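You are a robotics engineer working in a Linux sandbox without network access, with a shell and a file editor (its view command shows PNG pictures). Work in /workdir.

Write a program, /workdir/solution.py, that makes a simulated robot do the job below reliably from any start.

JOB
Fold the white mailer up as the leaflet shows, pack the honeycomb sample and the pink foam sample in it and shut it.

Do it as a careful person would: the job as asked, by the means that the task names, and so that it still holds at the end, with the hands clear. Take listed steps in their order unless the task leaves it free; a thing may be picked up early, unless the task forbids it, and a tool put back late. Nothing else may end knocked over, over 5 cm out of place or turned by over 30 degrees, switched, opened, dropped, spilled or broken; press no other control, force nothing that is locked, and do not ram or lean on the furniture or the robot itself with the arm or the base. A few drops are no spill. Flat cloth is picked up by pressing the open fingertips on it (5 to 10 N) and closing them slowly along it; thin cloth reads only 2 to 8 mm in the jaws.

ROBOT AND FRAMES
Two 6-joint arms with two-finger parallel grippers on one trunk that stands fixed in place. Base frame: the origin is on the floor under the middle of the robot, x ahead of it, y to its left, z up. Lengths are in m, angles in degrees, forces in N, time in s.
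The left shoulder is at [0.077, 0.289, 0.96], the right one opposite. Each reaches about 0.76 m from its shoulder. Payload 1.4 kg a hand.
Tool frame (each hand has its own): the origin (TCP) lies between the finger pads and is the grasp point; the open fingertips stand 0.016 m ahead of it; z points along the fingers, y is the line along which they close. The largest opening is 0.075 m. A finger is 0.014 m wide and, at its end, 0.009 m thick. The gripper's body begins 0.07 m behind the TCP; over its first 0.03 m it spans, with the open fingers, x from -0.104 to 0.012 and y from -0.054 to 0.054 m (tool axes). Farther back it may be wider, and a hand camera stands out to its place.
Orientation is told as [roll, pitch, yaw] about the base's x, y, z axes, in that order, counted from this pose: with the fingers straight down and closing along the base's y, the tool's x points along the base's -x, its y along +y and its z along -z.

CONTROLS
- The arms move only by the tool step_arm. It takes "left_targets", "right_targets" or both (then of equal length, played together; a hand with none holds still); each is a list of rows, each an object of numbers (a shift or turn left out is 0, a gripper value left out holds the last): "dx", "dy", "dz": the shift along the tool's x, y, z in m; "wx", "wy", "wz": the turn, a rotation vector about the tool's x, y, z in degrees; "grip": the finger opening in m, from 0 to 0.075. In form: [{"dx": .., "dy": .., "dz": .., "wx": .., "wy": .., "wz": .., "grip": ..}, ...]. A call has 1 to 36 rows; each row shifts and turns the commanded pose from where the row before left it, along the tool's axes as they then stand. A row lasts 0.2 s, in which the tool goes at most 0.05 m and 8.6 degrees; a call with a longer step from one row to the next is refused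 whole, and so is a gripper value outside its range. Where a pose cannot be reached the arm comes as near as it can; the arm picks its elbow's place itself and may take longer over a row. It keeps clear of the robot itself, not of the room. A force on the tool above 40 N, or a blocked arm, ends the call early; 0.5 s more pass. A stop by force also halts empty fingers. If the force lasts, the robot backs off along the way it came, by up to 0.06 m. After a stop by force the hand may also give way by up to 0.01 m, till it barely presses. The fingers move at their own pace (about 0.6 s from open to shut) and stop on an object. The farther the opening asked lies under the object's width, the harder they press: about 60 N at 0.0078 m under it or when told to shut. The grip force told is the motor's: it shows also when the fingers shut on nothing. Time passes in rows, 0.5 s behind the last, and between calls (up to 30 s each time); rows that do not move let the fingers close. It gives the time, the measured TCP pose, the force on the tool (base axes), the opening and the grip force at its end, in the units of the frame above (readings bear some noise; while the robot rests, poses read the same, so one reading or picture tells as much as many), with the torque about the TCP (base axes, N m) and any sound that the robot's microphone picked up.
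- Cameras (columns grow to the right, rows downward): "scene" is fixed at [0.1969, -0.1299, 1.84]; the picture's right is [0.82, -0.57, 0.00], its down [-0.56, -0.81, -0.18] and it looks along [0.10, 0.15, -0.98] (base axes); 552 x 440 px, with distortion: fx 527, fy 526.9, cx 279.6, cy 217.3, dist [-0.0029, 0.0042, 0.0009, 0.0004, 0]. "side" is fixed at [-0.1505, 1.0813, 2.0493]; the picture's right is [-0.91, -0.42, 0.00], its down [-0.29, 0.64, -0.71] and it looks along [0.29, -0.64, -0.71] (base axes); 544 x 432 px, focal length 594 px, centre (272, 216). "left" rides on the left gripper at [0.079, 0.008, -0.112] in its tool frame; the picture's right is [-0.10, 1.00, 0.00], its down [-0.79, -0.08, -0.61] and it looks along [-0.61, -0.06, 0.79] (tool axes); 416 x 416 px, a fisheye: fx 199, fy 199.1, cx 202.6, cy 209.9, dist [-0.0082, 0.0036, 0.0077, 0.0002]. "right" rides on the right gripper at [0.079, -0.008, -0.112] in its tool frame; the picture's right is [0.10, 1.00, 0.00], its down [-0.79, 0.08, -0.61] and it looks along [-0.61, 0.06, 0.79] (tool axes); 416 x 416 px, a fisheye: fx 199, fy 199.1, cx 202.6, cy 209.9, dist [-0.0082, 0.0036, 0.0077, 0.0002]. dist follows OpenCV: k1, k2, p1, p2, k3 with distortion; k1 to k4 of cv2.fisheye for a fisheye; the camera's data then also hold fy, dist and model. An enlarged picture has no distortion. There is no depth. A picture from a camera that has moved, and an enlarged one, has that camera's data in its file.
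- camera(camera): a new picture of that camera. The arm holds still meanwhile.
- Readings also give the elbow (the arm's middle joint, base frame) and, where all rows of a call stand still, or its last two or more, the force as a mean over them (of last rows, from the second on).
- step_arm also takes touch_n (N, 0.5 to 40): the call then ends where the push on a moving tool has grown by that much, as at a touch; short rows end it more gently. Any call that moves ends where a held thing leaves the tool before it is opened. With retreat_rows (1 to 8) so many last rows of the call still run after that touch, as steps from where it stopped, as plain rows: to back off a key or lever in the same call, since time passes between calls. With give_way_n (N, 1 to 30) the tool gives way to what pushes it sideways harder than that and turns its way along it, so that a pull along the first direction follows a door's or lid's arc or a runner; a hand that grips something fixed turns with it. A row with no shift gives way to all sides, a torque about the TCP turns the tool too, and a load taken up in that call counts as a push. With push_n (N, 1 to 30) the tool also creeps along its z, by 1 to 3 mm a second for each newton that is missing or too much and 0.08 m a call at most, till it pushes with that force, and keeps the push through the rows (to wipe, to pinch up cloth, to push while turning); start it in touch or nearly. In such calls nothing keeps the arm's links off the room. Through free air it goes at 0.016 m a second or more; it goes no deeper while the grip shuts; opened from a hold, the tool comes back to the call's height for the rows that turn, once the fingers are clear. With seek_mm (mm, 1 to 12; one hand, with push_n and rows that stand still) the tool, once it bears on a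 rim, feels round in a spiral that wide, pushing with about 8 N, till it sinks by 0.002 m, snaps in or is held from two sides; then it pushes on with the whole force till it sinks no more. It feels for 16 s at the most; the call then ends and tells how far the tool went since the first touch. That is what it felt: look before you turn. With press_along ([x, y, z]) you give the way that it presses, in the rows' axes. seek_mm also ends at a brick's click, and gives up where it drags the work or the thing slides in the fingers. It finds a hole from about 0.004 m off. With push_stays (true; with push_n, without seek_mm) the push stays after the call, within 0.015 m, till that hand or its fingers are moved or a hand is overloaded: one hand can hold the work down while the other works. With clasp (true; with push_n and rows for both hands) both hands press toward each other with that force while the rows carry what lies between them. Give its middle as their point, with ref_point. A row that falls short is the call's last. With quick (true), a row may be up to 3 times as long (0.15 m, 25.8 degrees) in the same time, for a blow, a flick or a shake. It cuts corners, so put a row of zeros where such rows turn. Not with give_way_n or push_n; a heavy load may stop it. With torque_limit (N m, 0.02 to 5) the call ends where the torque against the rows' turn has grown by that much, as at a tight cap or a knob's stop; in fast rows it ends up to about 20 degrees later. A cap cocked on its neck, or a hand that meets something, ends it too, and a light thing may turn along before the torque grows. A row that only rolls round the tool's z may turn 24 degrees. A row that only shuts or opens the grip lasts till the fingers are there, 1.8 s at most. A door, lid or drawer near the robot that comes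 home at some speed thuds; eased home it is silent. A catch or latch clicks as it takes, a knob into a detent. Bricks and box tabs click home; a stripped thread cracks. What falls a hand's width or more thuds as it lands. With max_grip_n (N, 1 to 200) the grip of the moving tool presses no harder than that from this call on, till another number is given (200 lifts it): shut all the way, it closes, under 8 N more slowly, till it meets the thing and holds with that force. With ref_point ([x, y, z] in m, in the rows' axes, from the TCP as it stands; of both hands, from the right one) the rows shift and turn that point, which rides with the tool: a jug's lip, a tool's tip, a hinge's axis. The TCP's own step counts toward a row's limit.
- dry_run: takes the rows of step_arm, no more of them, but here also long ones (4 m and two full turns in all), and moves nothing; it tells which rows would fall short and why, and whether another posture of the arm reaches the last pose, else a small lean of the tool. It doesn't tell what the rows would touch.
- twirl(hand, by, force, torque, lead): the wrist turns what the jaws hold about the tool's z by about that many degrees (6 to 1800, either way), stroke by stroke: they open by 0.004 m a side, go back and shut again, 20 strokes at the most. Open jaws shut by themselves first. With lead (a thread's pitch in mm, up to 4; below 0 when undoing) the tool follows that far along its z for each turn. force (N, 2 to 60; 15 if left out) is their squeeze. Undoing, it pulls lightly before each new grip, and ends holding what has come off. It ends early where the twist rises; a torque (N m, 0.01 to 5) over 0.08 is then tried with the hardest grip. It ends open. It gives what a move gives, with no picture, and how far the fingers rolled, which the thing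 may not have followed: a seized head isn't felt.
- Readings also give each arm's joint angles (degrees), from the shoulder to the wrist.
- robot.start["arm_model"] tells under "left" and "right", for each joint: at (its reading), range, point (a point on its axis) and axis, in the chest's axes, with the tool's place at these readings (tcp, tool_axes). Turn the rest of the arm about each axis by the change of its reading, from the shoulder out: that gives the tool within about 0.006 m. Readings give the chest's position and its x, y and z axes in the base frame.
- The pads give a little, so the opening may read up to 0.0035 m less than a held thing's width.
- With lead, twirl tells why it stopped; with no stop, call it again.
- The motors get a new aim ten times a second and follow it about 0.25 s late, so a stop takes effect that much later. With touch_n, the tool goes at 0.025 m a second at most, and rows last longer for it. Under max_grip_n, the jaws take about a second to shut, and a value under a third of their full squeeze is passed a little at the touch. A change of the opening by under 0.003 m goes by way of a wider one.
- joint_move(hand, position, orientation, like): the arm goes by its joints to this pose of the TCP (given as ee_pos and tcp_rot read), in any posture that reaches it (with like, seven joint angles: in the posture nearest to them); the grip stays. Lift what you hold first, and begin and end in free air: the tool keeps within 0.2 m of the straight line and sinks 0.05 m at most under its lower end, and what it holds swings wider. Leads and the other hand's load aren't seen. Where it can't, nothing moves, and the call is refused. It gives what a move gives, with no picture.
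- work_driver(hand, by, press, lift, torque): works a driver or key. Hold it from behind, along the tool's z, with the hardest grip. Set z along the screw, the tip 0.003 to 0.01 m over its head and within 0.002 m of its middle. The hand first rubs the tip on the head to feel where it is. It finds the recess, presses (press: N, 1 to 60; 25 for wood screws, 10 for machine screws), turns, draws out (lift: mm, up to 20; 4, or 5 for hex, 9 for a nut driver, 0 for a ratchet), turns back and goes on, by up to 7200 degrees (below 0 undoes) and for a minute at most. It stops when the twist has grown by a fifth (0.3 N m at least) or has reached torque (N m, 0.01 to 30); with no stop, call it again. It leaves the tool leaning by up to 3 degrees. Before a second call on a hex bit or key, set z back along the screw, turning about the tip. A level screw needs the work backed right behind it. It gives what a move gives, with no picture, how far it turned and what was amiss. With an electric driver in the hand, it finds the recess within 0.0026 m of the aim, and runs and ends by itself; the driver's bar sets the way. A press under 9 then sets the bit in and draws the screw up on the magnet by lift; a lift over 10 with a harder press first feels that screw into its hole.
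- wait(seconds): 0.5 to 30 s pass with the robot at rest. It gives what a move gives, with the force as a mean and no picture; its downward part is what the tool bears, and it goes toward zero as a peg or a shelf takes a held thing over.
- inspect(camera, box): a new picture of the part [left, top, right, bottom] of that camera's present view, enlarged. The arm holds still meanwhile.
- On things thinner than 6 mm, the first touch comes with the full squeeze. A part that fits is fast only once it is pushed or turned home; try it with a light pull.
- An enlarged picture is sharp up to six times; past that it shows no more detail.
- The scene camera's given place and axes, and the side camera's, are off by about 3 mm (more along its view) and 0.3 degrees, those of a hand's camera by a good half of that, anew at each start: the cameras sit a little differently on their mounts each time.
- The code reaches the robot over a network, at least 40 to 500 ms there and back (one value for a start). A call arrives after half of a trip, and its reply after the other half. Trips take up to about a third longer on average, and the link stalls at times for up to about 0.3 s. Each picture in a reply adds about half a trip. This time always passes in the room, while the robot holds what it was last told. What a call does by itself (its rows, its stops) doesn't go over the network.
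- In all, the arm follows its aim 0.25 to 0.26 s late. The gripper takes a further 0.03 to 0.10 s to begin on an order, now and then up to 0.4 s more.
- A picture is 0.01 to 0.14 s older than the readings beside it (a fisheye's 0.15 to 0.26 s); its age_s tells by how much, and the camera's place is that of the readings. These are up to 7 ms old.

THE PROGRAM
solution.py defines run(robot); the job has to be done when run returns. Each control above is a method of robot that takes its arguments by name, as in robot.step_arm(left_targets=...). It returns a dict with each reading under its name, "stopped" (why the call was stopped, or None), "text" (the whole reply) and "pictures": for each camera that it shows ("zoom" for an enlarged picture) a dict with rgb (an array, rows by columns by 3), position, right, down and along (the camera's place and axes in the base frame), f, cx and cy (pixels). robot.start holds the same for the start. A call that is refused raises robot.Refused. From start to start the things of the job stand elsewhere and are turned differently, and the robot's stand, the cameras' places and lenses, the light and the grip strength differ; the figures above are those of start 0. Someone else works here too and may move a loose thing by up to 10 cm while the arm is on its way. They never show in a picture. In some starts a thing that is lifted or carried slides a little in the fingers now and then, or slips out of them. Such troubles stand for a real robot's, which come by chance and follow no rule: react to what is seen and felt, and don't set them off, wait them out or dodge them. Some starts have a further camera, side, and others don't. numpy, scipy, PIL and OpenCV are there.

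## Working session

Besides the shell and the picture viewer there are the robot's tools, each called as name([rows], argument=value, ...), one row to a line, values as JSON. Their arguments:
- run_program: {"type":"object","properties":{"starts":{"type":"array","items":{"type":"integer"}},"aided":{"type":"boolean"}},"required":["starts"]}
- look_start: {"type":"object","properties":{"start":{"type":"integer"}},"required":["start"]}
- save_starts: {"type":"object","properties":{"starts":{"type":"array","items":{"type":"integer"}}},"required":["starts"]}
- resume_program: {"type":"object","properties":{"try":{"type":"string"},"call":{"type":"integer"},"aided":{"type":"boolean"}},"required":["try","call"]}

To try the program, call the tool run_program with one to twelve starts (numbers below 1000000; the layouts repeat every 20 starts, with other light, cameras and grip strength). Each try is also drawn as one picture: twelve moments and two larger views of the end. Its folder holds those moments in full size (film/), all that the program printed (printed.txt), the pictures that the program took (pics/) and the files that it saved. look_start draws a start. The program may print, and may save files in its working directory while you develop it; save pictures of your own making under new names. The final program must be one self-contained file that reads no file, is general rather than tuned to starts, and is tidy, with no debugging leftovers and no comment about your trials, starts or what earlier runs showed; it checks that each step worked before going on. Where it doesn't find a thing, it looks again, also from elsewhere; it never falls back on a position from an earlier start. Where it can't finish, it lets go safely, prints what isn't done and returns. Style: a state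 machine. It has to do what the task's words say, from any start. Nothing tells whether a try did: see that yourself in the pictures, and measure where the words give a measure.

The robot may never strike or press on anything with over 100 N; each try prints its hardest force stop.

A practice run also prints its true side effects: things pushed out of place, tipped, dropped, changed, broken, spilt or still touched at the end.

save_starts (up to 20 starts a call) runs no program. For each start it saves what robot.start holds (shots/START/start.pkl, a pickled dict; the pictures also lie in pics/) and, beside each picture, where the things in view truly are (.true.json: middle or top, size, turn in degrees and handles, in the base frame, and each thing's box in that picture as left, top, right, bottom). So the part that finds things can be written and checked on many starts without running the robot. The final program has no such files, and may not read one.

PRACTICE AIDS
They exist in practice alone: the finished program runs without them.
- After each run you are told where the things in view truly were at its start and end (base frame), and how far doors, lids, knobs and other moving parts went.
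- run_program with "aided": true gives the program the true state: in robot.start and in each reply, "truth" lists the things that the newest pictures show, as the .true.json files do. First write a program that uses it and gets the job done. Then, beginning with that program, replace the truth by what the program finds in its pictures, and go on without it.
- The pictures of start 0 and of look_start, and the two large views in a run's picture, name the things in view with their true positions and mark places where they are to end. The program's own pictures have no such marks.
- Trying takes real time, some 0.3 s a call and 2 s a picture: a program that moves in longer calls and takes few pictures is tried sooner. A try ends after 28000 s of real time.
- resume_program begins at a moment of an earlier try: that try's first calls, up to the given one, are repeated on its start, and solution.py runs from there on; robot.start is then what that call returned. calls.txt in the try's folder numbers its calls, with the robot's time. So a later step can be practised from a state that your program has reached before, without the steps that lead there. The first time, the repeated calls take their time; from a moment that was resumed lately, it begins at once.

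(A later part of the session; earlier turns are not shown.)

```bash
cd /workdir && cat lib4.py
```

```text
import numpy as np, pickle, cv2
from scipy.spatial.transform import Rotation as Rot
from scipy.optimize import least_squares
np.set_printoptions(precision=4,suppress=True,linewidth=200)
LIVE=True
R0=np.diag([-1.,1,-1]); HANDS=('left','right')
def rpy2R(a): return Rot.from_euler('xyz',a,degrees=True).as_matrix()@R0
def R2rpy(R): return Rot.from_matrix(R@R0).as_euler('xyz',degrees=True)
def rv(v): return cv2.Rodrigues(np.radians(np.array(v,float)))[0]
def rexp(v): return cv2.Rodrigues(np.array(v,float))[0]
def rlog(R): return Rot.from_matrix(R).as_rotvec()
def unit(v): v=np.array(v,float); return v/np.linalg.norm(v)
TXT=open('log.txt','w')
def say(*a): print(*a,file=TXT,flush=True)
JI=[0,1,3,4,5,6]
def axrot(a,t):
    K=np.array([[0,-a[2],a[1]],[a[2],0,-a[0]],[-a[1],a[0],0]]); return np.eye(3)+np.sin(t)*K+(1-np.cos(t))*K@K
class Kin:
    def __init__(s,start,h):
        m=start['arm_model'][h]; C=np.array(start['chest axes']).T; o=np.array(start['chest position'])
        s.q0=np.radians(m['at'])[JI]; s.lim=np.radians(m['range'])[JI]
        s.pt=np.array(m['point'])[JI]@C.T+o; a=np.array(m['axis'])[JI]@C.T; s.ax=a/np.linalg.norm(a,axis=1)[:,None]
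        s.p0=C@m['tcp']+o; u,_,vt=np.linalg.svd(C@np.array(m['tool_axes']).T); s.R0=u@vt
    def fk(s,q,full=False):
        R=np.eye(3); t=np.zeros(3); pts=np.zeros((6,3)); axs=np.zeros((6,3))
        for j in range(6):
            pts[j]=R@s.pt[j]+t; axs[j]=R@s.ax[j]; R=R@axrot(s.ax[j],q[j]-s.q0[j]); t=pts[j]-R@s.pt[j]
        p=R@s.p0+t; R=R@s.R0
        if full: return p,R,np.vstack([np.cross(axs,p-pts).T,axs.T]),pts
        return p,R
    def ik(s,p,R,q,n=30):
        q=np.array(q,float)
        for i in range(n):
            pq,Rq,J,_=s.fk(q,True); e=np.r_[p-pq,Rot.from_matrix(R@Rq.T).as_rotvec()*.2]; J[3:]*=.2
            if np.linalg.norm(e)<2e-5: break
            d=J.T@np.linalg.solve(J@J.T+1e-5*np.eye(6),e); q=np.clip(q+d*min(1,.4/np.abs(d).max()),s.lim[:,0],s.lim[:,1])
        return q,np.linalg.norm(e)
HALF=[(0,-99.7),(6,-101.3),(9.5,-105),(11,-110.7),(96.2,-110.7),(96.2,-108.8),(118,-107),(143,-92.7),(143,-59),(139,-54.8),(138,-53.9),(158.7,-53.2),(158.7,-49),(222,-46),(222,-10),(224.7,-8),(224.7,8),(222,10),(222,46),(158.7,49),(158.7,53.2),(138,53.9),(139,55),(143,59),(143,93),(118,107.5),(96,109),(96,115),(104,118),(113,124),(122,133),(130,145),(137.3,156.5),(137.3,187.3),(88,204.5),(88,211.5),(82.8,211.5),(82.8,243),(81.5,251),(76.5,258),(69,263),(61,264.5),(0,264.5)]
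OUT=np.array(HALF+[(-u,v) for u,v in HALF[-2:0:-1]])/1000
def samples(poly,step,minlen=0.008):
    P=[];N=[]
    for a,b in zip(poly,np.roll(poly,-1,0)):
        L=np.linalg.norm(b-a)
        if L<minlen: continue
        n=max(1,int(L/step)); t=(b-a)/L
        for i in range(n): P.append(a+(b-a)*(i+.5)/n); N.append([t[1],-t[0]])
    return np.array(P),np.array(N)
def project(c,P,pos=None,Rc=None):
    if pos is None: pos=np.array(c['position']); Rc=camR(c)
    q=(P-pos)@Rc
    if c.get('model')=='fisheye':
        r=np.hypot(q[...,0],q[...,1])+1e-12; t=np.arctan2(r,q[...,2]); k=c['dist']; t2=t*t
        s=t*(1+t2*(k[0]+t2*(k[1]+t2*(k[2]+t2*k[3]))))/r; x=q[...,0]*s; y=q[...,1]*s
    else:
        z=np.maximum(q[...,2],1e-6); x=q[...,0]/z; y=q[...,1]/z
        if c.get('dist') is not None:
            k=c['dist']; r2=x*x+y*y; s=1+r2*(k[0]+r2*(k[1]+r2*k[4]))
            x,y=x*s+2*k[2]*x*y+k[3]*(r2+2*x*x),y*s+k[2]*(r2+2*y*y)+2*k[3]*x*y
    return np.stack([x*c['f']+c['cx'],y*c.get('fy',c['f'])+c['cy']],-1)
def camR(c):
    u,_,vt=np.linalg.svd(np.array([c['right'],c['down'],c['along']]).T); return u@vt
def classes(rgb):
    im=rgb.astype(np.float32)+1; R,G,B=im[...,0],im[...,1],im[...,2]
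    gr=np.log(G/R); lum=np.log(G)
    m=(gr>0.13)&(G>40)&(G>B*0.95)
    g0=np.median(gr[m]); l0=np.median(lum[m])
    w=(lum>l0+0.35)&(np.abs(np.log(B/G))<0.3)&(gr>-0.2); gw=np.median(gr[w]); lw=np.median(lum[w])
    t=np.clip((gr-gw)/(g0-gw),0,1)
    table=np.clip(t*3-1,0,1)*np.clip((lum-l0+1.0)*3,0,1)
    card=np.clip(2-t*3,0,1)*np.clip((lum-l0)*5,0,1)
    return card,table,R
def samp(im,xy): return cv2.remap(im,xy[...,0].astype(np.float32),xy[...,1].astype(np.float32),cv2.INTER_LINEAR,borderValue=0)
def fit_cam(c,P,N,pos,Rc,ranges=(25,18,12,8,5,3,3,2.5)):
    card,table,R=classes(c['rgb']); pos0=pos.copy()
    for rg in ranges:
        out=((pos-P)*N).sum(1)>0; Q=P.copy(); Q[out,2]-=0.0028
        x=project(c,Q,pos,Rc); T=np.cross([0,0,1.],N); t=project(c,Q+T*1e-3,pos,Rc)-x; n=np.stack([t[:,1],-t[:,0]],1); n/=np.linalg.norm(n,axis=1)[:,None]
        n*=np.sign(((project(c,Q+N*1e-3,pos,Rc)-x)*n).sum(1))[:,None]
        Q[out,2]+=0.0014; x=project(c,Q,pos,Rc)
        s=np.arange(-rg,rg+.01,.5); X=x[:,None]+s[None,:,None]*n[:,None]; nn=n[:,None]
        gr=samp(R,X-nn*.75)-samp(R,X+nn*.75)
        sc=samp(card,X-nn*2.5)*samp(table,X+nn*2.5)*gr
        k=np.clip((sc*np.exp(-.5*(s/rg)**2)).argmax(1),1,len(s)-2); i=np.arange(len(x)); ok=sc[i,k]>8
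        a,b,d=gr[i,k-1],gr[i,k],gr[i,k+1]; off=s[k]+.5*np.clip((a-d)/(2*(a-2*b+d)-1e-6),-1,1)
        J=np.zeros((len(x),6))
        for j in range(6):
            e=np.zeros(6); e[j]=1e-4
            J[:,j]=((project(c,Q,pos+e[:3],Rot.from_rotvec(e[3:]).as_matrix()@Rc)-x)*n).sum(1)/1e-4
        d=np.zeros(6); sg=max(rg/5,.5)
        for it in range(6):
            r=off-J@d; w=ok/(1+(r/sg)**2)**(1 if it<3 else 2)
            H=J.T@(J*w[:,None])/sg**2+np.diag([1/.01**2]*3+[1/.1**2]*3)
            d=np.linalg.solve(H,J.T@(w*off)/sg**2)
        pos=pos+d[:3]; Rc=Rot.from_rotvec(d[3:]).as_matrix()@Rc
    good=ok&(np.abs(r)<1)
    return pos,Rc,int(good.sum()),float(np.sqrt(np.mean(r[good]**2))),np.sqrt(np.diag(np.linalg.inv(H))),(x+n*off[:,None])[good]
def blank_pts(cx,cy,yaw):
    P,N=samples(OUT,0.005); Rb=rv([0,0,yaw])
    return np.c_[P,np.zeros(len(P))]@Rb.T+[cx,cy,0.7428],np.c_[N,np.zeros(len(N))]@Rb.T
PLAY=np.radians([.33,1.05,.7,.7,.75,.5]); KP=np.array([80,80,80,10,10,10.]); TIP=np.array([0,0,.016])
class Arm:
    def __init__(s,start,h):
        s.h=h; s.K=Kin(start,h); s.off=np.zeros(6); s.mount=np.zeros(6); s.side=np.zeros(6); s.push=np.zeros(6); s.trim=np.zeros(6)
        c=start['pictures'][h]; p,R=np.array(start[h+'_ee_pos']),rpy2R(start[h+'_tcp_rot']); s.cp=R.T@(c['position']-p); s.cR=R.T@camR(c)
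        s.read(start); s.cmd=(p,R); s.qd=s.q.copy(); s.ext=s.q.copy()
    def read(s,r):
        h=s.h; s.q=s.K.ik(np.array(r[h+'_ee_pos']),rpy2R(r[h+'_tcp_rot']),np.radians(r[h+'_joint angles'])[JI])[0]; s.F=np.array(r[h+'_wrist_force']); s.g=r[h+'_grip_width']; s.gf=r[h+'_gripper_force']
    def tip(s,q=None):
        p,R=s.K.fk((s.q if q is None else q)+s.off); return p+R@TIP,R
    def cam(s,q=None,off=None,mount=None):
        m=s.mount if mount is None else mount; p,R=s.K.fk((s.q if q is None else q)+(s.off if off is None else off)); return p+R@(s.cp+m[:3]),R@rexp(m[3:])@s.cR
    def solve(s,p,R,q=None):
        q,e=s.K.ik(p-R@TIP,R,(s.qd if q is None else q)+s.off); return q-s.off,e
    def force(s):
        p,R,J,_=s.K.fk(s.q,True); A=(J[:3]+np.cross(J[3:].T,R@TIP).T).T; w=1/(PLAY*KP)
        return np.linalg.lstsq(A*w[:,None],(s.q-s.qc+PLAY*s.side)*KP*w,rcond=None)[0]
    def command(s,q,push):
        for j in range(6):
            d=q[j]-s.ext[j]
            if d*s.side[j]>0: s.ext[j]=q[j]
            elif abs(d)>.001: s.side[j]=np.sign(d); s.ext[j]=q[j]
        s.qd=q; s.push=push
        p,R,J,_=s.K.fk(q,True)
        s.qc=np.clip(q+PLAY*s.side+s.trim+J.T@np.r_[push[:3],np.cross(R@TIP,push[:3])+push[3:]]/KP,s.K.lim[:,0]+.01,s.K.lim[:,1]-.01)
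        return s.K.fk(s.qc)
def W(p,R,g=None,f=(0,0,0)): return (np.array(p,float),R,g,np.r_[f,0,0,0][:6].astype(float))
class Bot:
    def __init__(s,robot):
        s.r=robot; s.last=robot.start
        if STATE:
            s.A={h:Arm.__new__(Arm) for h in HANDS}
            for a in s.A.values(): a.K=Kin.__new__(Kin)
            s.load(); s.take(robot.start); s.n-=1
            if 'stops so far' in robot.start['text']: say('REPLAY HAD STOPS')
            for h in HANDS: s.again(h)
            return
        s.A={h:Arm(robot.start,h) for h in HANDS}; s.obs=[]; s.T={}; s.take(robot.start); s.n=0
        s.fixed={k:{a:(b if a!='rgb' else b[:,:,:0]) for a,b in c.items()} for k,c in robot.start['pictures'].items() if k in('scene','side')}
    def take(s,r):
        s.last=r; s.n=getattr(s,'n',0)+1
        if 'left_ee_pos' in r:
            for a in s.A.values(): a.read(r)
        s.clicks=getattr(s,'clicks',0)+('click' in r['text'])
        for t in r.get('truth',[]): s.T[t['name'].replace('white mailer ','')]=t
        return r
    def sync(s,h,p=None,R=None):
        a=s.A[h]
        if p is None: q=a.q
        else: q=a.solve(np.array(p),R,a.q)[0]
        p,R=a.K.fk(q); s.take(s.r.joint_move(hand=h,position=list(map(float,p)),orientation=list(map(float,R2rpy(R)))))
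        a.cmd=(p,R); a.qd=q.copy(); a.ext=q.copy(); a.side[:]=0; a.push=np.zeros(6); a.qc=q.copy()
    def again(s,h):
        a=s.A[h]; s.take(s.r.joint_move(hand=h,position=list(map(float,a.cmd[0])),orientation=list(map(float,R2rpy(a.cmd[1])))))
    def send(s,poses,hold=0,**kw):
        n=len(next(iter(poses.values()))); i=0; stops=0
        while i<n:
            rows={h:[] for h in poses}; src=[]
            while i<n:
                k=1
                for h in poses:
                    (p,R),g=poses[h][i]; p0,R0_=s.A[h].cmd; k=max(k,int(np.ceil(max(np.linalg.norm(p-p0)/.048,np.linalg.norm(rlog(R0_.T@R))/.146))))
                if src and len(src)+k+(hold if i==n-1 else 0)>36: break
                for h in poses:
                    (p,R),g=poses[h][i]; p0,Ra=s.A[h].cmd; w=rlog(Ra.T@R)/k
                    for j in range(k):
                        d=(Ra@rexp(w*j)).T@(p-p0)/k; row=dict(zip(('dx','dy','dz','wx','wy','wz'),map(float,np.r_[d,np.degrees(w)])))
                        if g is not None and g!=getattr(s.A[h],'order',None): row['grip']=s.A[h].order=float(g)
                        rows[h].append(row)
                    s.A[h].cmd=(p,R)
                src+=[i]*k; i+=1
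            if i==n:
                for h in rows: rows[h]+=[{}]*hold
            r=s.take(s.r.step_arm(**{h+'_targets':x for h,x in rows.items()},**kw))
            t=[l for l in r['text'].split('\n') if not l.startswith(('left_','right_','chest','time','left joints','right joints','stops so far'))]
            if t: say('   !',s.n,t)
            if 'out of reach' in r['text']: raise RuntimeError('reach')
            if r['stopped']:
                s.st('STOP',*HANDS); stops+=1
                if stops>(3 if 'held' in r['stopped'] else 0): raise RuntimeError('stopped')
                i=src[min(int(r['stopped'].split()[3]),len(src))-1]
                for h in HANDS:
                    a=s.A[h]; a.order=None
                    if h in rows: a.cmd=poses[h][max(i-1,0)][0]
                    r=s.take(s.r.joint_move(hand=h,position=list(map(float,a.cmd[0])),orientation=list(map(float,R2rpy(a.cmd[1]))))); say('   jm',h,r['stopped'],r['time'])
                s.st('again',*HANDS)
    def go(s,left=None,right=None,v=.02,w=5,hold=2,**kw):
        ways={h:x for h,x in(('left',left),('right',right)) if x}; poses={h:[] for h in ways}
        for i in range(max(map(len,ways.values()))):
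            seg={}; n=1
            for h,x in ways.items():
                a=s.A[h]; p0,Ra=a.tip(a.qd); p,R,g,f=x[min(i,len(x)-1)]; dr=rlog(Ra.T@R); seg[h]=(p0,Ra,a.push,p,dr,g,f)
                n=max(n,int(np.ceil(max(np.linalg.norm(p-p0)/v,np.degrees(np.linalg.norm(dr))/w,np.linalg.norm((f-a.push)[:3])/3)-.01)))
            for h,(p0,Ra,f0,p,dr,g,f) in seg.items():
                a=s.A[h]
                for k in range(1,n+1):
                    q,e=a.solve(p0+(p-p0)*k/n,Ra@rexp(dr*k/n))
                    if e>.001 and k==n: say('   ! ik short',h,round(e*1000,1),np.degrees(q).round())
                    poses[h].append((a.command(q,f0+(f-f0)*k/n),g))
        s.send(poses,hold,**kw)
    def settle(s,*hands,n=2,tol=.0015):
        for it in range(n):
            poses={}
            for h in hands:
                a=s.A[h]; e=a.qd-a.q
                if np.linalg.norm(a.tip()[0]-a.tip(a.qd)[0])<tol: continue
                for j in range(6):
                    if abs(e[j])<.002: continue
                    if np.sign(e[j])==a.side[j]: a.trim[j]+=e[j]
                    else: a.side[j]=np.sign(e[j]); a.trim[j]=0
                poses[h]=[(a.command(a.qd,a.push),None)]
            if not poses: break
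            s.send(poses,2)
        for h in hands: s.A[h].trim[:]=0
    def pic(s,h):
        c=s.take(s.r.camera(camera=h))['pictures'][h]; a=s.A[h]; R=camR(c)@a.cR.T
        c['q']=a.K.ik(np.array(c['position'])-R@a.cp,R,a.q)[0]; return c
    def zoom(s,cam,P,half):
        c=s.fixed[cam]; x,y=project(c,np.array(P)); a=half/np.linalg.norm(np.array(P)-c['position'])*c['f']; H,W=c['rgb'].shape[:2]
        return s.take(s.r.inspect(camera=cam,box=[int(max(0,x-a)),int(max(0,y-a*.8)),int(min(W,x+a)),int(min(H,y+a*.8))]))['pictures']['zoom']
    def setbox(s,x,y,yaw): s.box=np.array([x,y,yaw]); s.c=np.array([x,y,.74]); s.Rb=rv([0,0,yaw])
    def truth(s):
        T={short(t['name'].replace('white mailer ','')):t for t in s.last.get('truth',[])}; m=s.T['white mailer']; x0=np.r_[m['centre'][:2],m['yaw']]
        A=s.tang(); O=[((0,0),m['centre'][:2])]
        for k,p in(('front',(0,-51.5)),('back',(0,51.5)),('outerL',(-98.4,0)),('outerR',(98.4,0)),('topL',(-157.2,0)),('topR',(157.2,0)),('innerL',(-164,0)),('innerR',(164,0)),('lid',(0,110.4)),('tuck',(0,209.9))):
            if k in T: O.append((on(k,A,*p)[:2]/1000,T[k]['pivot'][:2]))
        return least_squares(lambda x:np.r_[np.concatenate([rv([0,0,x[2]])[:2,:2]@p+x[:2]-q for p,q in O]),(x[2]-x0[2])*.001],x0).x
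    def tang(s): return {short(k):t['now'] for k,t in s.T.items() if 'now' in t}
    def truebox(s):
        x=s.truth()
        if hasattr(s,'gauge'): a,b=s.gauge; x=np.r_[b[:2]+rv([0,0,b[2]-a[2]])[:2,:2]@(x-a)[:2],x[2]+b[2]-a[2]]
        s.setbox(*x)
    def st(s,tag,*hands):
        old=s.box; s.truebox(); new=s.box; s.setbox(*old)
        say(s.n,tag,*[f'{h[0]}{s.loc(s.A[h].tip()[0])} r{np.degrees(s.Rb.T@rlog(s.A[h].tip()[1]@s.A[h].tip(s.A[h].qd)[1].T)).round().astype(int)} F{(s.Rb.T@s.A[h].force()).round(1)} Fr{np.linalg.norm(s.A[h].F):.0f} g{s.A[h].g*1000:.1f}/{s.A[h].gf:.0f}' for h in hands],' '.join(f'{k}={a:.0f}' for k,a in s.tang().items() if abs(a)>1.5),'| box',s.loc(np.r_[new[:2],.74])[:2],round(new[2]-old[2],1),s.T['white mailer']['tilt'] or '')
    def P(s,u,v,z): return s.c+s.Rb@[u/1000,v/1000,z/1000]
    def O(s,spin=0,lean=(0,0)):
        """lean: (toward +u, toward +v) of the pointing direction, deg; spin about vertical first"""
        return s.Rb@rv([lean[1],-lean[0],0])@rv([0,0,90+spin])@R0
    def B(s,u,v,z,spin=0,lean=(0,0),g=None,f=(0,0,0)): return W(s.P(u,v,z),s.O(spin,lean),g,s.Rb@np.array(f,float))
    def X(s,p,R,g=None,f=(0,0,0),m=(0,0,0)): return W(s.P(*p),s.Rb@R,None if g is None else g/1000,np.r_[s.Rb@np.array(f,float),s.Rb@np.array(m,float)])
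    def wait(s,t):
        while t>0: s.take(s.r.wait(seconds=min(t,30))); t-=30
    def loc(s,p): return (s.Rb.T@(p-s.c)*1000).round(1)
    def look(s,h):
        c=s.pic(h); P,N=blank_pts(*s.box); pos,Rc,n,rms,sd,X=fit_cam(c,P,N,*s.A[h].cam(c['q']))
        if n>100: s.obs.append((h,c['q'],s.Rb.T@(pos-s.c),s.Rb.T@Rc))
        say('look',h,n,round(rms,2),((pos-s.A[h].cam(c['q'])[0])*1000).round(1))
    def relook(s,h):
        s.look(h); h,q,p,R=s.obs[-1]; pm,Rm=s.A[h].cam(q); Rb=Rm@R.T; c=pm-Rb@p; s.setbox(c[0],c[1],np.degrees(np.arctan2(Rb[1,0],Rb[0,0]))); say('box now',s.box,c[2])
    def calibrate(s):
        pr=np.array(([.03]*6+[.0015]*3+[.003]*3)*2+[.01,.01,1.]); b0=s.box.copy()
        def f(x):
            Rb=rv([0,0,b0[2]+x[26]]); c=np.r_[b0[:2]+x[24:26],.74]; r=[x/pr]
            for h,q,p,R in s.obs:
                y=x[:12] if h=='left' else x[12:24]; pm,Rm=s.A[h].cam(q,y[:6],y[6:]); r+=[(c+Rb@p-pm)/.0006,rlog(Rb@R@Rm.T)/.003]
            return np.concatenate(r)
        x=least_squares(f,np.zeros(27),loss='soft_l1',f_scale=2).x; s.setbox(*(b0+x[24:]))
        for h,y in zip(HANDS,(x[:12],x[12:24])): s.A[h].off=y[:6]; s.A[h].mount=y[6:]; say('cal',h,np.degrees(y[:6]).round(2),(y[6:9]*1e3).round(1))
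        say('box',s.box,x[24:],'rms',f(x)[27:].std().round(2))
    def show(s,h,tag=''):
        a=s.A[h]; p,R=a.tip(); say(s.n,tag,h[0],'tip',s.loc(p),'err',(s.Rb.T@(p-a.tip(a.qd)[0])*1000).round(1),'F',(s.Rb.T@a.F).round(1),'Fe',(s.Rb.T@a.force()).round(1),'g',round(a.g*1000,1))
    def angles(s,*names):
        T={t['name'].replace('white mailer ',''):t for t in s.last.get('truth',[])}; m=T.get('white mailer')
        say('    box',m and '%s %s %s'%(s.loc(np.array(m['centre'])),m['yaw'],m['tilt']),{short(k):t['now'] for k,t in T.items() if 'now' in t and abs(t['now'])>.5})
    def load(s):
        d=pickle.loads(STATE); A=d.pop('A'); s.__dict__.update(d)
        for h in HANDS:
            k=A[h].pop('K'); s.A[h].__dict__.update(A[h]); s.A[h].K.__dict__.update(k)
    def save(s,name): say('CKPT',name,s.n); pickle.dump({k:v for k,v in s.__dict__.items() if k not in('r','last')}|{'A':{h:a.__dict__|{'K':a.K.__dict__} for h,a in s.A.items()}},open(name+'.ck','wb'))
def startup(b):
    b.truebox()
    for h in HANDS: b.sync(h)
    park={'left':W([.3,.42,.95],R0,0),'right':W([.28,-.27,.95],R0,0)}
    b.go(left=[park['left']],right=[park['right']],v=.04,w=8)
    for h,sg in(('left',-1),('right',1)):
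        for u,v,z,sp,lean in[(80,60,130,0,(-15,10)),(150,0,70,40,(-35,0)),(40,100,70,-50,(0,10)),(0,20,60,0,(0,30)),(60,90,60,70,(-20,10))]:
            b.go(**{h:[b.B(sg*u,v,z,sg*sp,(sg*lean[0],lean[1]))]},v=.04,w=8,hold=5); b.look(h)
        b.go(**{h:[park[h]]},v=.04,w=8)
    t=b.truth(); b.calibrate(); b.gauge=(t,b.box.copy()); return park
def short(k):
    w=k.split(); sd={'left':'L','right':'R'}.get(w[0],'')
    if sd: w=w[1:]
    return (w[0][0]+'ear' if w[-1]=='ear' else w[-1] if w[-1] in('top','wing') else w[0])+sd
def mirror(poly,su=1,sv=1): return [(su*u,sv*v) for u,v in poly]
def rect(u0,u1,v0,v1): return [(u0,v0),(u1,v0),(u1,v1),(u0,v1)]
EAR=[(95,54.8),(139,54.8),(143,59),(143,93),(118,107.3),(95,109)]
WING=[(87.2,114),(96,115),(104,118),(113,124),(122,133),(130,145),(137.3,156.5),(137.3,187.3),(87.2,204.5)]
TUCK=[(82.8,209.9),(82.8,243),(81.5,251),(76.5,258),(69,263),(61,264.5)]
PANELS={'base':(None,(0,0),(1,0),rect(-98.4,98.4,-51.5,51.5)),
 'front':('base',(0,-51.5),(-1,0),rect(-95,95,-110.7,-51.5)),
 'back':('base',(0,51.5),(1,0),rect(-95,95,51.5,110.4)),
 'lid':('back',(0,110.4),(1,0),rect(-87.2,87.2,110.4,209.9)),
 'tuck':('lid',(0,209.9),(1,0),TUCK+mirror(TUCK,-1)[::-1])}
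for _s,_k in((-1,'L'),(1,'R')):
    PANELS.update({'fear'+_k:('front',(_s*95,0),(0,-_s),mirror(EAR,_s,-1)),'bear'+_k:('back',(_s*95,0),(0,-_s),mirror(EAR,_s)),
     'outer'+_k:('base',(_s*98.4,0),(0,-_s),mirror(rect(98.4,157.2,-53.2,53.2),_s)),'top'+_k:('outer'+_k,(_s*157.2,0),(0,-_s),mirror(rect(157.2,164,-49,49),_s)),
     'inner'+_k:('top'+_k,(_s*164,0),(0,-_s),mirror([(164,-49),(222,-46),(222,46),(164,49)],_s)),'wing'+_k:('lid',(_s*87.2,0),(0,-_s),mirror(WING,_s))})
def frame(name,ang):
    """flat coords (mm, z from card mid-plane) -> box coords (mm, z from table)"""
    par,pv,ax,_=PANELS[name]
    if par is None: return np.eye(3),np.array([0,0,1.4])
    R,t=frame(par,ang); r=axrot((ax[0],ax[1],0),np.radians(ang.get(name,0))); p=np.array([pv[0],pv[1],0.])
    return R@r,t+R@(p-r@p)
def on(name,ang,u,v,z=0):
    R,t=frame(name,ang); return R@[u,v,z]+t
def aim(z,x):
    z=unit(z); y=unit(np.cross(z,x)); return np.c_[np.cross(y,z),y,z]
def sind(a): return np.sin(np.radians(a))
def cosd(a): return np.cos(np.radians(a))

def drag(b,goal):
    for it in range(3):
        b.truebox(); d=goal-b.box; say('drag',b.box)
        if np.linalg.norm(d[:2])<.01 and abs(d[2])<2.5: return
        x0=b.box.copy(); H=lambda s,z,f=(0,0,0):b.B(s*128,0,z,0,(-s*25,0),0,f)
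        b.go(left=[H(-1,70),H(-1,15)],right=[H(1,70),H(1,15)],v=.04,w=8)
        b.go(left=[H(-1,6),H(-1,4,(0,0,-9))],right=[H(1,6),H(1,4,(0,0,-9))],v=.008); ways={'left':[],'right':[]}
        n=int(max(np.linalg.norm(d[:2])/.008,abs(d[2])/3))+1
        for k in range(n+1):
            for h,s in(('left',-1),('right',1)):
                b.setbox(*(x0+d*(k+1)/n)); p1=H(s,4)[0]; b.setbox(*(x0+d*k/n)); p,R,g,f=H(s,4); ways[h].append(W(p,R,g,unit(p1-p)*4.5+[0,0,-9]))
        b.go(**ways); b.st('dragged','left','right'); P={h:b.A[h].tip() for h in HANDS}
        b.go(**{h:[W(P[h][0],ways[h][-1][1],0,(0,0,-7)),W(P[h][0]+[0,0,.004],ways[h][-1][1]),W(P[h][0]+[0,0,.05],ways[h][-1][1])] for h in HANDS})
    b.truebox()

def O(spin=0,lu=0,lv=0): return rv([lv,-lu,0])@rv([0,0,90+spin])@R0
UP=np.array([0,0,1.])
I=np.interp
def press(b,h,w,f=(0,0,-14),high=.05):
    p,R,g,_=w; b.go(**{h:[(p+[0,0,high],R,g,_),(p+[0,0,.006],R,g,_)]},v=.03,w=8); b.go(**{h:[W(p,R,g,(0,0,-3)),W(p,R,g,b.Rb@np.array(f,float))]},v=.008); b.st('hold',h)
def unpress(b,h,w,*more):
    p,R,g,_=w; b.go(**{h:[W(p,R,g,(0,0,-3)),W(p+[0,0,.002],R,g),W(p+[0,0,.03],R,g),*more]},v=.03,w=8)
def steps(b,h,fn,T,ang,every=1,**kw):
    for i in range(0,len(T),every):
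        b.ang=[ang(t) for t in T[i:i+every]]; b.go(**{h:[fn(t) for t in T[i:i+every]]},**kw); b.st(T[i:i+every][-1],h)
    b.ang=b.ang[-1]
def TA(b,k,default): return b.tang()[k] if LIVE else default
def eye(b,h):
    """true tip minus model tip (world)"""
    if not LIVE: return np.zeros(3)
    a=b.A[h]; c=b.pic(h); P,N=blank_pts(*b.box); p0,R0_=a.cam(c['q']); pos,Rc,n,rms,sd,X=fit_cam(c,P,N,p0,R0_); t=a.tip(c['q'])[0]; e=pos+Rc@R0_.T@(t-p0)
    say('    eye',n,b.loc(e),(sd[:3]*1e3).round(1)); return e-t
def engage(b,h,p,R,d,n=6.,high=.05,see=True):
    a=b.A[h]; q=p-d*.005; b.go(**{h:[W(q+UP*high,R,0),W(q+UP*.016,R)]},v=.03,w=8); b.go(**{h:[W(q+UP*.012,R)]},v=.003,hold=3)
    if see: e=eye(b,h); p=p-e; q=q-e
    b.go(**{h:[W(q+UP*.005,R)]},v=.003); b.settle(h,tol=.001); b.st('hover',h)
    b.go(**{h:[W(q-UP*.001,R),W(q-UP*.001,R,None,-4*UP)]},v=.004); b.st('down',h)
    if not LIVE: return p
    for i in range(5):
        c,Rc=a.tip(); b.go(**{h:[W(c+d*.002,R,None,n*d-3.5*UP)]},v=.002); e=a.tip()[0]; b.st('slide',h)
        if (e-c)@d<.001:
            if (p-e)@d<.001: break
            n+=1.5
    return e

SIDE={'left':-1,'right':1}; OTHER={'left':'right','right':'left'}
def home(b,h,g=0): s=SIDE[h]; return b.B(s*230,-10,130,0,(-s*25,5),g)
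def wallgrip(b,h,up=0,g=0,f=0,dv=0):
    u,R=(55,O(90,-30,0)) if h=='right' else (-50,O(-90,15,0))
    return b.X(np.array([u,-51.5+dv,32])-R[:,2]*up,R,g,(0,0,-f))
def grab(b,h,f=8,goal=None):
    G=lambda *a,**k:b.go(**{h:[wallgrip(b,h,*x) for x in a]},**k)
    G((70,45,0,-6),v=.03,w=8); G((0,45,0,-5),v=.012); G((0,12,0,-3),(0,0,0),v=.002,hold=3)
    if goal is not None:
        b.setbox(*goal); G((0,0,1),v=.01,w=3); b.settle(h)
    G((0,0,f)); b.st('grabbed',h); b.truebox()
def letgo(b,h):
    G=lambda *a,**k:b.go(**{h:[wallgrip(b,h,*x) for x in a]},**k)
    G((0,0,0),(0,40,0,-2),hold=2); G((70,40,0,-6)); b.go(**{h:[home(b,h)]},v=.03,w=8)

def ride(b,h):
    """box rides with hand h from now on: returns updater"""
    p0,Ra=b.A[h].tip(); x0=b.box.copy()
    def up():
        p,R=b.A[h].tip(); a=np.degrees(rlog(R@Ra.T)[2]); c=p+rv([0,0,a])@(np.r_[x0[:2],.74]-p0); b.setbox(c[0],c[1],x0[2]+a)
    return up
def track(b,h,fn,T,ang,up=None,cap=6,tol=.004,gain=.6,extra=None,**kw):
    a=b.A[h]; x=np.zeros(3) if extra is None else extra
    for t in T:
        b.ang=ang(t)
        for it in range(4):
            if up and LIVE: up()
            p,R,g,f=fn(t); F=f[:3]+x; F*=min(1,cap/(np.linalg.norm(F)+1e-9)); x=F-f[:3]
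            b.go(**{h:[(p,R,g,np.r_[F,f[3:]])]},**kw); b.st(t,h); e=p-a.tip()[0]
            _,Rq,J,_=a.K.fk(a.q,True); Jv=J[:3]+np.cross(J[3:].T,Rq@TIP).T; x=x+gain*np.linalg.solve(Jv/KP@Jv.T+np.eye(3)*.001,e)
            if np.linalg.norm(e)<tol or not LIVE: break
    return x
```

```bash
cd /workdir && for f in e_stage1 e_ears e_sides e_flaps e_close; do echo "=== $f"; cat old/$f.py; done
```

```text
=== e_stage1
def back1(b):
    B=b.B; hold=B(30,5,6,70,(-30,28),0); b.ang={}; press(b,'right',hold,(-2,3,-14))
    A=lambda th:{'back':th,'lid':I(th,[0,16,100],[0,11,10]),'wingL':I(th,[0,12],[0,3])}
    edge=lambda th:on('wingL',A(th),-107,197.6,-.5)
    R=lambda th:b.O(0,(0,I(th,[0,30,70],[0,5,0])))
    d=lambda th:b.Rb@unit([-30,51,0]-edge(th))
    c=engage(b,'left',b.P(*edge(0)+[-1,7,-1]),R(0),d(0)); off=c-b.P(*edge(0))
    def at(th,n=6): return W(b.P(*edge(th))+off,R(th),0,d(th)*n+b.Rb@frame('lid',A(th))[0][:,2]*I(th,[0,14,100],[0,2.3,2.])*n/6)
    steps(b,'left',at,[0,3,6,9,12,15,18,22,26,30,35,40,45,50,55,60,65,70,75,80,85,90],A,11,v=.02); b.zoom('side',b.P(0,0,30),.25)
    b.ang=[A(t) for t in(80,70,60,50,45)]; b.go(left=[at(t,I(t,[45,80],[0,5])) for t in(80,70,60,50,45)]); b.ang={'back':45}
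    b.go(left=[W(at(45)[0]+b.Rb@[0,.012,.015],R(45)),B(-125,80,180)]); b.st('rest','left')
    unpress(b,'right',hold,B(150,-20,110,45,(-30,10)),B(260,-20,200,0,(-20,0))); b.st('free')
def seesaw(b,th):
    B=b.B; T=[th+20,th,th-10,th-20,th-30,5]; b.ang={}
    b.go(left=[B(*on('bearL',{'back':t},-125,92,5)) for t in T],v=.01); b.st('tipped','left'); b.go(left=[B(-125,92,170),B(-100,0,210)]); b.st('free'); b.zoom('side',b.P(0,0,30),.25)
def frontpinch(b,al,u=40,R=O(-90,20),psi0=-25,rho=34,top=140,rest=84):
    h='left'; e=np.array([0,-1.,0]); ax=np.cross(e,UP)
    def at(al,th,psi,g,back=0,side=0,P=0,M=0):
        o=np.array([u,51.5,1.4])+rv(ax*al)@e*103; T=rv(ax*psi); c=o+rv(ax*th)@e*rho+T@(UP*back+e*side); f=-P*UP
        return b.X(c,T@R,g,f,np.cross((o-c)/1000,f)+M*ax)
    b.ang={}; b.go(left=[at(al,al,psi0,60,75,5)],v=.03,w=8); b.go(left=[at(al,al,psi0,60,0,5)],v=.01); b.st('around',h); t=90+psi0
    b.go(left=[at(al-2,(al+t)/2,psi0,20,0,2),at(al-6,t,psi0,0,P=2)],v=.004,hold=3); b.st('pinched',h)
    for k in(.25,.5,.75,1):
        th=t+(90-t)*k; b.go(left=[at((al-6)*(1-k),th,th-90,0,P=3,M=.25)],v=.01 if k<.7 else .003); b.st(k,h)
    S={'back':al}; steps(b,h,lambda t:at(0,t,t-90,0,P=4,M=.25),list(range(95,top+1,5)),lambda t:S|{'front':t},3); b.zoom('side',b.P(0,0,30),.25); b.wait(30); b.st('held',h)
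    T=list(range(top,rest,-5)); b.ang=[S|{'front':t} for t in T]; b.go(left=[at(0,t,t-90,0,P=2) for t in T]); b.ang=S|{'front':rest}
    b.go(left=[at(0,rest,rest-90,30)],hold=2); b.go(left=[at(0,rest,rest-90,30,60)]); b.st('rest',h); b.truebox()
def run(robot):
    b=Bot(robot); th=TA(b,'back',42) if 0 else 40; frontpinch(b,th); b.go(left=[b.B(-100,-20,200,-45,(10,0))]); b.save('front')
def back2(b,th0):
    B=b.B; S={'front':82}; b.ang={}; hold=B(146,5,6,0,(-35,0),0); press(b,'right',hold,high=.06); th0=TA(b,'back',th0)
    A=lambda th:S|{'back':th,'lid':I(th,[th0,95,140],[0,12,12]),'tuck':I(th,[th0,95],[0,4])}
    def at(th,gap=0):
        p=on('tuck',A(th),45,I(th,[70,105],[264.5,245]),-1.4)+[0,I(th,[30,70,100,140],[3,7,7,3])+gap,I(th,[70,90,110,140],[-16,-6,0,1])]
        n=frame('tuck',A(th))[0][:,2]; return B(*p,0,(0,I(th,[50,90],[20,0])),0,n*I(th,[th0,95],[0,1.6]))
    w=at(th0,15); b.ang=S|{'back':th0}; b.go(left=[B(-20,170,230,0,(0,10),0),(w[0]+[0,0,.045],)+w[1:],w],v=.03,w=8)
    steps(b,'left',at,[th0]+list(range(int(th0)+5,136,5))+[138],A,5)
    b.zoom('side',b.P(0,0,30),.25); b.wait(30); b.st('held','left')
    T=range(130,69,-10); b.ang=[A(t) if t>82 else S|{'back':82} for t in T]; b.go(left=[at(t,(130-t)/3)[:3]+(np.zeros(6),) for t in T]); b.ang=S|{'back':82}
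    b.go(left=[B(20,135,215,0,(0,20)),B(-190,125,190,0,(10,15)),B(-220,-10,150,0,(20,0))],v=.04); unpress(b,'right',hold,B(190,-20,130,0,(-30,0))); b.st('rest'); b.truebox()
def run(robot):
    b=Bot(robot); back2(b,35); b.zoom('side',b.P(0,0,30),.25); b.save('walls')
=== e_ears
def ear(b,h,name,S,spin=60,lu=30,lv=20,hold=25):
    s=SIDE[h]; sv=1 if name[0]=='b' else -1; R=O(-s*spin,-s*lu,lv); wall='back' if sv>0 else 'front'
    A=lambda t:S|{name:t,wall:I(t,[0,15,60,100,140],[S[wall],92,90,84,80]) if sv>0 else 90}
    def at(t,gap=0,F=1):
        n=frame(name,A(t))[0][:,2]; p=on(name,A(t),s*(95+34),sv*(51.5+14))-n*(9+gap); p[2]=14
        return b.X(p,R if sv>0 else O(-s*spin,-s*lu,I(t,[0,60,130],[lv,lv,3])),0,n*[1,1,0]*F*I(t,[0,12],[0,1.8]))
    w=at(0,10); b.ang=S; b.go(**{h:[b.X((s*190,sv*72,50),R,0),b.X((s*160,sv*72,16),R),w]},v=.03,w=8)
    steps(b,h,at,list(range(0,141,10)),A,5,v=.01); b.wait(hold); b.st('held',h)
    T=range(130,69,-10); b.ang=[A(max(t,82)) for t in T]; b.go(**{h:[at(t,(140-t)/10,0) for t in T]}); S[name]=82; b.ang=S
    b.go(**{h:[b.X((s*150,sv*25,30),R)]}); b.st('rest',h)
def ears(b,h,S,goal=None):
    s=SIDE[h]; k=h[0].upper(); o=OTHER[h]; S['front']=90; b.ang=S; grab(b,o,8,goal)
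    ear(b,h,'bear'+k,S); ear(b,h,'fear'+k,S); b.zoom('side',b.P(0,0,30),.25)
    b.go(**{h:[home(b,h)]},v=.03,w=8); letgo(b,o); b.st('free'); b.truebox()
def run(robot):
    b=Bot(robot); S={'front':82,'back':81}; ears(b,'left',S,(.38,.19,-85)); ears(b,'right',S); b.save('ears')
=== e_sides
def liftflap(b,h,S,v=-22):
    s=SIDE[h]; k=h[0].upper(); b.ang=S
    A=lambda th:S|{'outer'+k:th,'top'+k:I(th,[0,14],[0,6]),'inner'+k:I(th,[0,14],[0,6])}
    edge=lambda th:on('inner'+k,A(th),s*222,v,-.5); R=lambda th:b.Rb@O(0,0,I(th,[10,70],[0,22])); d=lambda th:b.Rb@unit([s*98.4,v,0]-edge(th))
    c=engage(b,h,b.P(*edge(0)+[s*7,0,-1]),R(0),d(0),n=4,see=False); off=c-b.P(*edge(0))
    def at(th,n=3): return W(b.P(*edge(th))+off,R(th),0,d(th)*n+b.Rb@frame('inner'+k,A(th))[0][:,2]*I(th,[0,14],[0,1.3])*n/3)
    steps(b,h,at,[0,3,6,9,12,15,20,25,30,35,40,45,50,55,60,65,70,75,80,85],A,5,v=.02)
    T=(75,65,55,45,35); b.ang=[A(max(t,40)) for t in T]; b.go(**{h:[at(t,I(t,[45,80],[0,2])) for t in T]}); b.ang=S|{'outer'+k:40}
    b.go(**{h:[W(at(35)[0]+b.Rb@[s*.03,0,.005],R(70))]}); b.st('rest',h)
def roll(b,h,S,v=-10,r=20,g=42):
    s=SIDE[h]; k=h[0].upper(); M=np.array([-s,1,1.])
    Rt=lambda tau:rv([0,s*tau,0])@O(0,0,28)
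    def at(be):
        tau=I(be,[0,60,120],[40,30,0]); n=np.array([-cosd(be),0,sind(be)]); t=min(90,be*.85)
        c=np.array([-98.4+6.8*sind(t),v,60.2+6.8*cosd(t)])+r*np.array([sind(be),0,cosd(be)])+n*I(be,[0,50],[6,1.4])
        f=-unit(n+[0,0,I(be,[0,60,120],[0,.3,1])])*I(be,[0,20,100],[2,4,4.5])
        return b.X((c-g/2*np.array([cosd(tau),0,sind(tau)]))*M,Rt(tau),g,f*M)
    b.ang=[S|{'outer'+k:t} for t in(40,40,60,75,88)]; b.go(**{h:[b.X((s*235,v,45),Rt(35),0),b.X((s*195,v,50),Rt(35)),b.X((s*160,v,70),Rt(40)),b.X((s*130,v,88),Rt(45)),b.X((s*114,v,92),Rt(45))]}); b.st('up',h)
    A=lambda be:S|{'outer'+k:90,'top'+k:min(90,be*.85),'inner'+k:be-min(90,be*.85)}
    steps(b,h,at,list(range(0,121,10)),A,3,v=.005); b.wait(8); b.save('mid'+k); latch(b,h,S)
def latch(b,h,S,v=-10):
    s=SIDE[h]; k=h[0].upper(); S.update({'outer'+k:90,'top'+k:90,'inner'+k:90}); b.ang=S
    X=lambda z,g=None,f=0,u=95:b.X((s*u,v-I(z,[20,48],[2,0]),z),O(0,0,28),g,(0,.3*f,-f))
    b.go(**{h:[X(z,34,2,91) for z in(40,24)]},v=.004); b.st('down',h)
    for g in(8.3,9.2,7.3):
        n=b.clicks; b.go(**{h:[X(24,g,0)]},hold=5); b.st('shut',h)
        for z,f in((22,5),(20,9),(18,12),(15,14)):
            b.go(**{h:[X(z,None,f)]},v=.002); b.st(f,h)
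            if b.clicks>n: break
        b.go(**{h:[X(19,None,3)]}); b.go(**{h:[X(20,22)]},hold=3); b.st('open',h)
        if b.clicks>n: break
        b.go(**{h:[X(24)]})
    b.go(**{h:[X(24,40)]})
def sidegrip(b,h,g,back=0,f=0):
    R=O(0,0,28); return b.X(np.array([SIDE[h]*95,-8,30])-R[:,2]*back,R,g,(0,0,-f))
def lidgrip(b,h,th,g,back=0,f=0):
    s=SIDE[h]; R=rv([th-90,0,0])@O(s*90,-s*58,0); return b.X(on('lid',{'back':th},s*70,155)-R[:,2]*back,R,g,(0,0,-f))
def lidhold(b,h,S,th,to=90):
    G=lambda *a,**k:b.go(**{h:[lidgrip(b,h,*x) for x in a]},**k); b.ang=S
    G((th,55,110),v=.03,w=8); G((th,55,0),v=.015); G((th,10),(th,0),hold=3); b.st('nipped',h); S['back']=to; G((th,0,0,3),(to,0,0,4),v=.005); G((to,0,0,9)); b.st('held',h)
def run(robot):
    b=Bot(robot); b.clicks=0; S={'front':83,'back':72,'fearL':90,'fearR':85,'bearL':81,'bearR':83}; b.ang=S; b.truebox()
    S['back']=88; latch(b,'left',S)
    b.go(right=[lidgrip(b,'right',88,0),lidgrip(b,'right',88,50)],hold=3); b.go(right=[lidgrip(b,'right',86,50,110),home(b,'right')],v=.03,w=8); b.truebox(); b.st('free'); b.save('left')
    b.go(left=[sidegrip(b,'left',40),sidegrip(b,'left',0)],hold=4); b.go(left=[sidegrip(b,'left',0,0,8)]); b.truebox(); b.st('held','left')
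    liftflap(b,'right',S); b.truebox(); roll(b,'right',S)
    b.go(left=[sidegrip(b,'left',0),sidegrip(b,'left',40)],hold=3); b.go(**{h:[sidegrip(b,h,40,70),home(b,h)] for h in HANDS}); b.truebox(); b.st('free'); b.zoom('side',b.P(0,0,60),.2); b.save('sides')
=== e_flaps
LEAN={"left":47,'right':58}
def lidR(h): s=SIDE[h]; return O(s*90,-s*LEAN[h],0)
def lidgrip(b,h,th,g,back=0,f=0):
    s=SIDE[h]; R=rv([th-90,0,0])@lidR(h); return b.X(on('lid',{'back':th},s*68,155)-R[:,2]*back,R,g,(0,0,-f))
def sidegrip(b,h,g,back=0,f=0):
    R=O(0,0,28); return b.X(np.array([SIDE[h]*95,-8,30])-R[:,2]*back,R,g,(0,0,-f))
def tuckwrench(b,S,top=115,ga=72):
    h='right'; A=lambda t:S|{'tuck':t}
    def at(t,g=None,back=0,M=0):
        R=rv([S['back']-90+t,0,0])@O(90,-I(t,[0,60],[ga,86]),0)@rv([0,0,139]); return b.X(on('tuck',A(t),64,209.9+I(t,[0,110],[29,32]))-R[:,2]*back+R[:,0]*2.5,R,g,(0,M*10,0),(M,0,0))
    b.ang=S; b.go(right=[at(0,48,50)],v=.03,w=8); b.go(right=[at(0,48)],v=.015); b.go(right=[at(0,22)],hold=3); b.st('pinched',h)
    steps(b,h,lambda t:at(t,M=I(t,[0,15,40,110],[0,.22,.14,.2])),list(range(5,top+1,5)),A,3,w=4); b.zoom('side',b.P(0,0,90),.2); b.wait(10); b.st('held',h); rest=round(.65*(top-12))
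    T=range(top,rest,-6); b.ang=[A(t) for t in T]; b.go(right=[at(t) for t in T]); S['tuck']=rest; b.ang=S
    b.go(right=[at(rest,40)],hold=3); b.go(right=[at(rest,40,45)]); b.truebox(); b.st('rest',h)
WR={'left':O(90,55,0),'right':O(90,-78,0)}
def wingpose(b,h,S,x,D,g,f=(0,0),yaw=0):
    s=SIDE[h]; T=rv([S['back']-90,0,0]); R=T@rv([0,0,-s*yaw])@WR[h]; y=R[:,1]*np.sign(R[1,1])
    return b.X(on('lid',S,s*(87.2+x),163,D)+y*(g/2+4.5),R,g,T@[s*f[0],-f[1],0])
def wingclamp(b,h,S):
    k='wing'+h[0].upper(); A=lambda t:S|{k:t}; b.ang=S; P=lambda *a:wingpose(b,h,S,*a); g=64; up=ride(b,OTHER[h])
    b.go(**{h:[P(85,0,g),P(85,-35,g,(0,0),4),P(35,-35,g,(0,0),4)]},v=.03,w=8); b.settle(h); b.st('behind',h)
    path={0:(35,-10,g,(0,.5),4),14:(35,2,g,(0,2),4),30:(35,13,g,(0,2.5),4),48:(32,23,g,(-.5,2.2),4),65:(24,31,g,(-1,1.2),3),85:(12,35,g,(-1.5,.5),2),100:(0,35,g,(-2,0)),115:(-12,32,g,(-2,-.7)),125:(-18,28,42,(-2,-.5)),145:(-28,24,36,(-1.5,0))}
    track(b,h,lambda t:P(*path[t]),list(path),A,up,v=.005); S[k]=165; b.ang=S
    b.go(**{h:[P(-28,13,14,(-1,0))]},v=.003); b.wait(10); b.st('held',h); b.ang=[A(t) for t in(140,110,90,90)]
    b.go(**{h:[P(-26,28,32),P(-6,28,32),P(14,28,32),P(40,28,32)]},v=.004); S[k]=90; b.ang=S; b.st('out',h)
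    b.go(**{h:[P(70,28,32),home(b,h)]},v=.03,w=8); b.truebox(); b.st('rest')
def wallgrip(b,h,up=0,g=0,f=0,dv=0,th=90):
    u,R=(55,O(90,-30,0)) if h=='right' else (-50,O(-90,28,0)); R=rv([90-th,0,0])@R
    return b.X(on('front',{'front':th},u,-82)+[0,dv/2,0]-R[:,2]*up,R,g,(0,0,-f))
def run(robot):
    b=Bot(robot); S={'front':90,'back':87,'tuck':59}|{k+s:90 for k in('fear','bear','outer','top','inner') for s in'LR'}; b.ang=S; b.truebox()
    b.go(left=[b.X(np.array([-50,-55,32]),rv([5,0,0])@O(-90,15),40)],hold=3); grab(b,'left',9); b.go(right=[b.X((170,15,170),WR['right'])]); wingclamp(b,'right',S)
    letgo(b,'left'); b.truebox(); b.save('wingR'); grab(b,'right',9)
    wingclamp(b,'left',S); letgo(b,'right'); b.truebox(); b.st('free')
    b.zoom('side',b.P(0,0,90),.2); b.save('flaps')
=== e_close
def tuckpush(b,h,S,la,t,Ml=0,Mt=0,gap=0,r=29,g=40):
    A=S|{'lid':la,'tuck':t}; P=lambda A:on('tuck',A,45,209.9+r,-1.4); n=-frame('tuck',A)[0][:,2]; s=SIDE[h]; a=I(la,[0,25,50],[12,14,28])
    R=O(s*90,-s*8,a); J=np.array([(P(A|{k:A[k]+1})-P(A))[1:] for k in('lid','tuck')])*.0573
    return b.X(P(A)+n*gap+np.array([0,cosd(a),sind(a)])*(g/2+I(la,[0,15],[4,0])),R,g,np.r_[0,np.linalg.solve(J,[Ml,Mt])])
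def lidpress(b,h,S,la,g,f=0,gap=0,a=18):
    s=SIDE[h]; return b.X(on('lid',S|{'lid':la},45,180,-1.4-gap)-np.array([0,cosd(a),sind(a)])*g/2,O(s*90,-s*8,a),g,(0,0,-f))
def run(robot):
    b=Bot(robot); h='left'; o='right'; S={'front':91,'back':87,'wingL':94,'wingR':94}|{k+s:90 for k in('fear','bear','outer','top','inner') for s in'LR'}; b.truebox(); b.ang=S|{'tuck':61}
    stop=lambda z,v=0,f=0:b.X((45,63+v,z+5),O(0,-50,-3),0,(0,0,-f))
    b.go(right=[b.X((160,85,70),O(0,-45,5),0),stop(20,14),stop(8,14)],v=.03,w=8); b.settle(o); b.go(right=[stop(5,0)],v=.005); b.settle(o); b.go(right=[stop(0,0,3),stop(0,0,10)],v=.004); b.st('stop',o)
    K=[(0,61,0,.02),(3,75,.06,.06),(7,90,.14,.1),(12,100,.28,.13),(19,103,.32,.15),(26,103,.2,.15),(33,103,.14,.16),(41,110,.12,.17),(48,116,.12,.18),(54,116,.13,.18),(60,113,.15,.17),(66,108,.2,.15)]
    def F(i): S['back']=I(i,[0,3],[85,91]); return tuckpush(b,h,S,*K[i])
    A=lambda i:S|{'lid':K[i][0],'tuck':K[i][1]}
    b.go(left=[b.X((-170,0,215),O(-60,20,15)),tuckpush(b,h,S,0,61,gap=35),tuckpush(b,h,S,0,61,gap=10)],v=.03,w=8); b.settle(h); b.st('above',h)
    x=track(b,h,F,range(12),A,cap=8,tol=.006,v=.005); b.save('in')
    for la,g,f in((71,40,3),(75,60,3),(82,60,4),(88,60,5),(91,60,8),(92,60,12)): b.ang=S|{'lid':la,'tuck':I(la,[70,90],[103,90])}; b.go(left=[lidpress(b,h,S,la,g,f)],v=.004); b.st(la,h)
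    b.wait(10); b.zoom('side',b.P(0,0,70),.17); b.go(left=[lidpress(b,h,S,90,60,0,2)],v=.005); b.st('rest',h); b.go(left=[lidpress(b,h,S,90,60,0,60)],v=.005); b.st('rest',h)
    b.go(right=[stop(0,0,3),stop(4,5),stop(20,14),b.X((160,85,70),O(0,-45,5))]); b.go(left=[home(b,h)],right=[home(b,o)],v=.03,w=8)
    b.wait(20); b.st('later'); b.zoom('scene',b.P(0,0,70),.17); b.save('shut')
```

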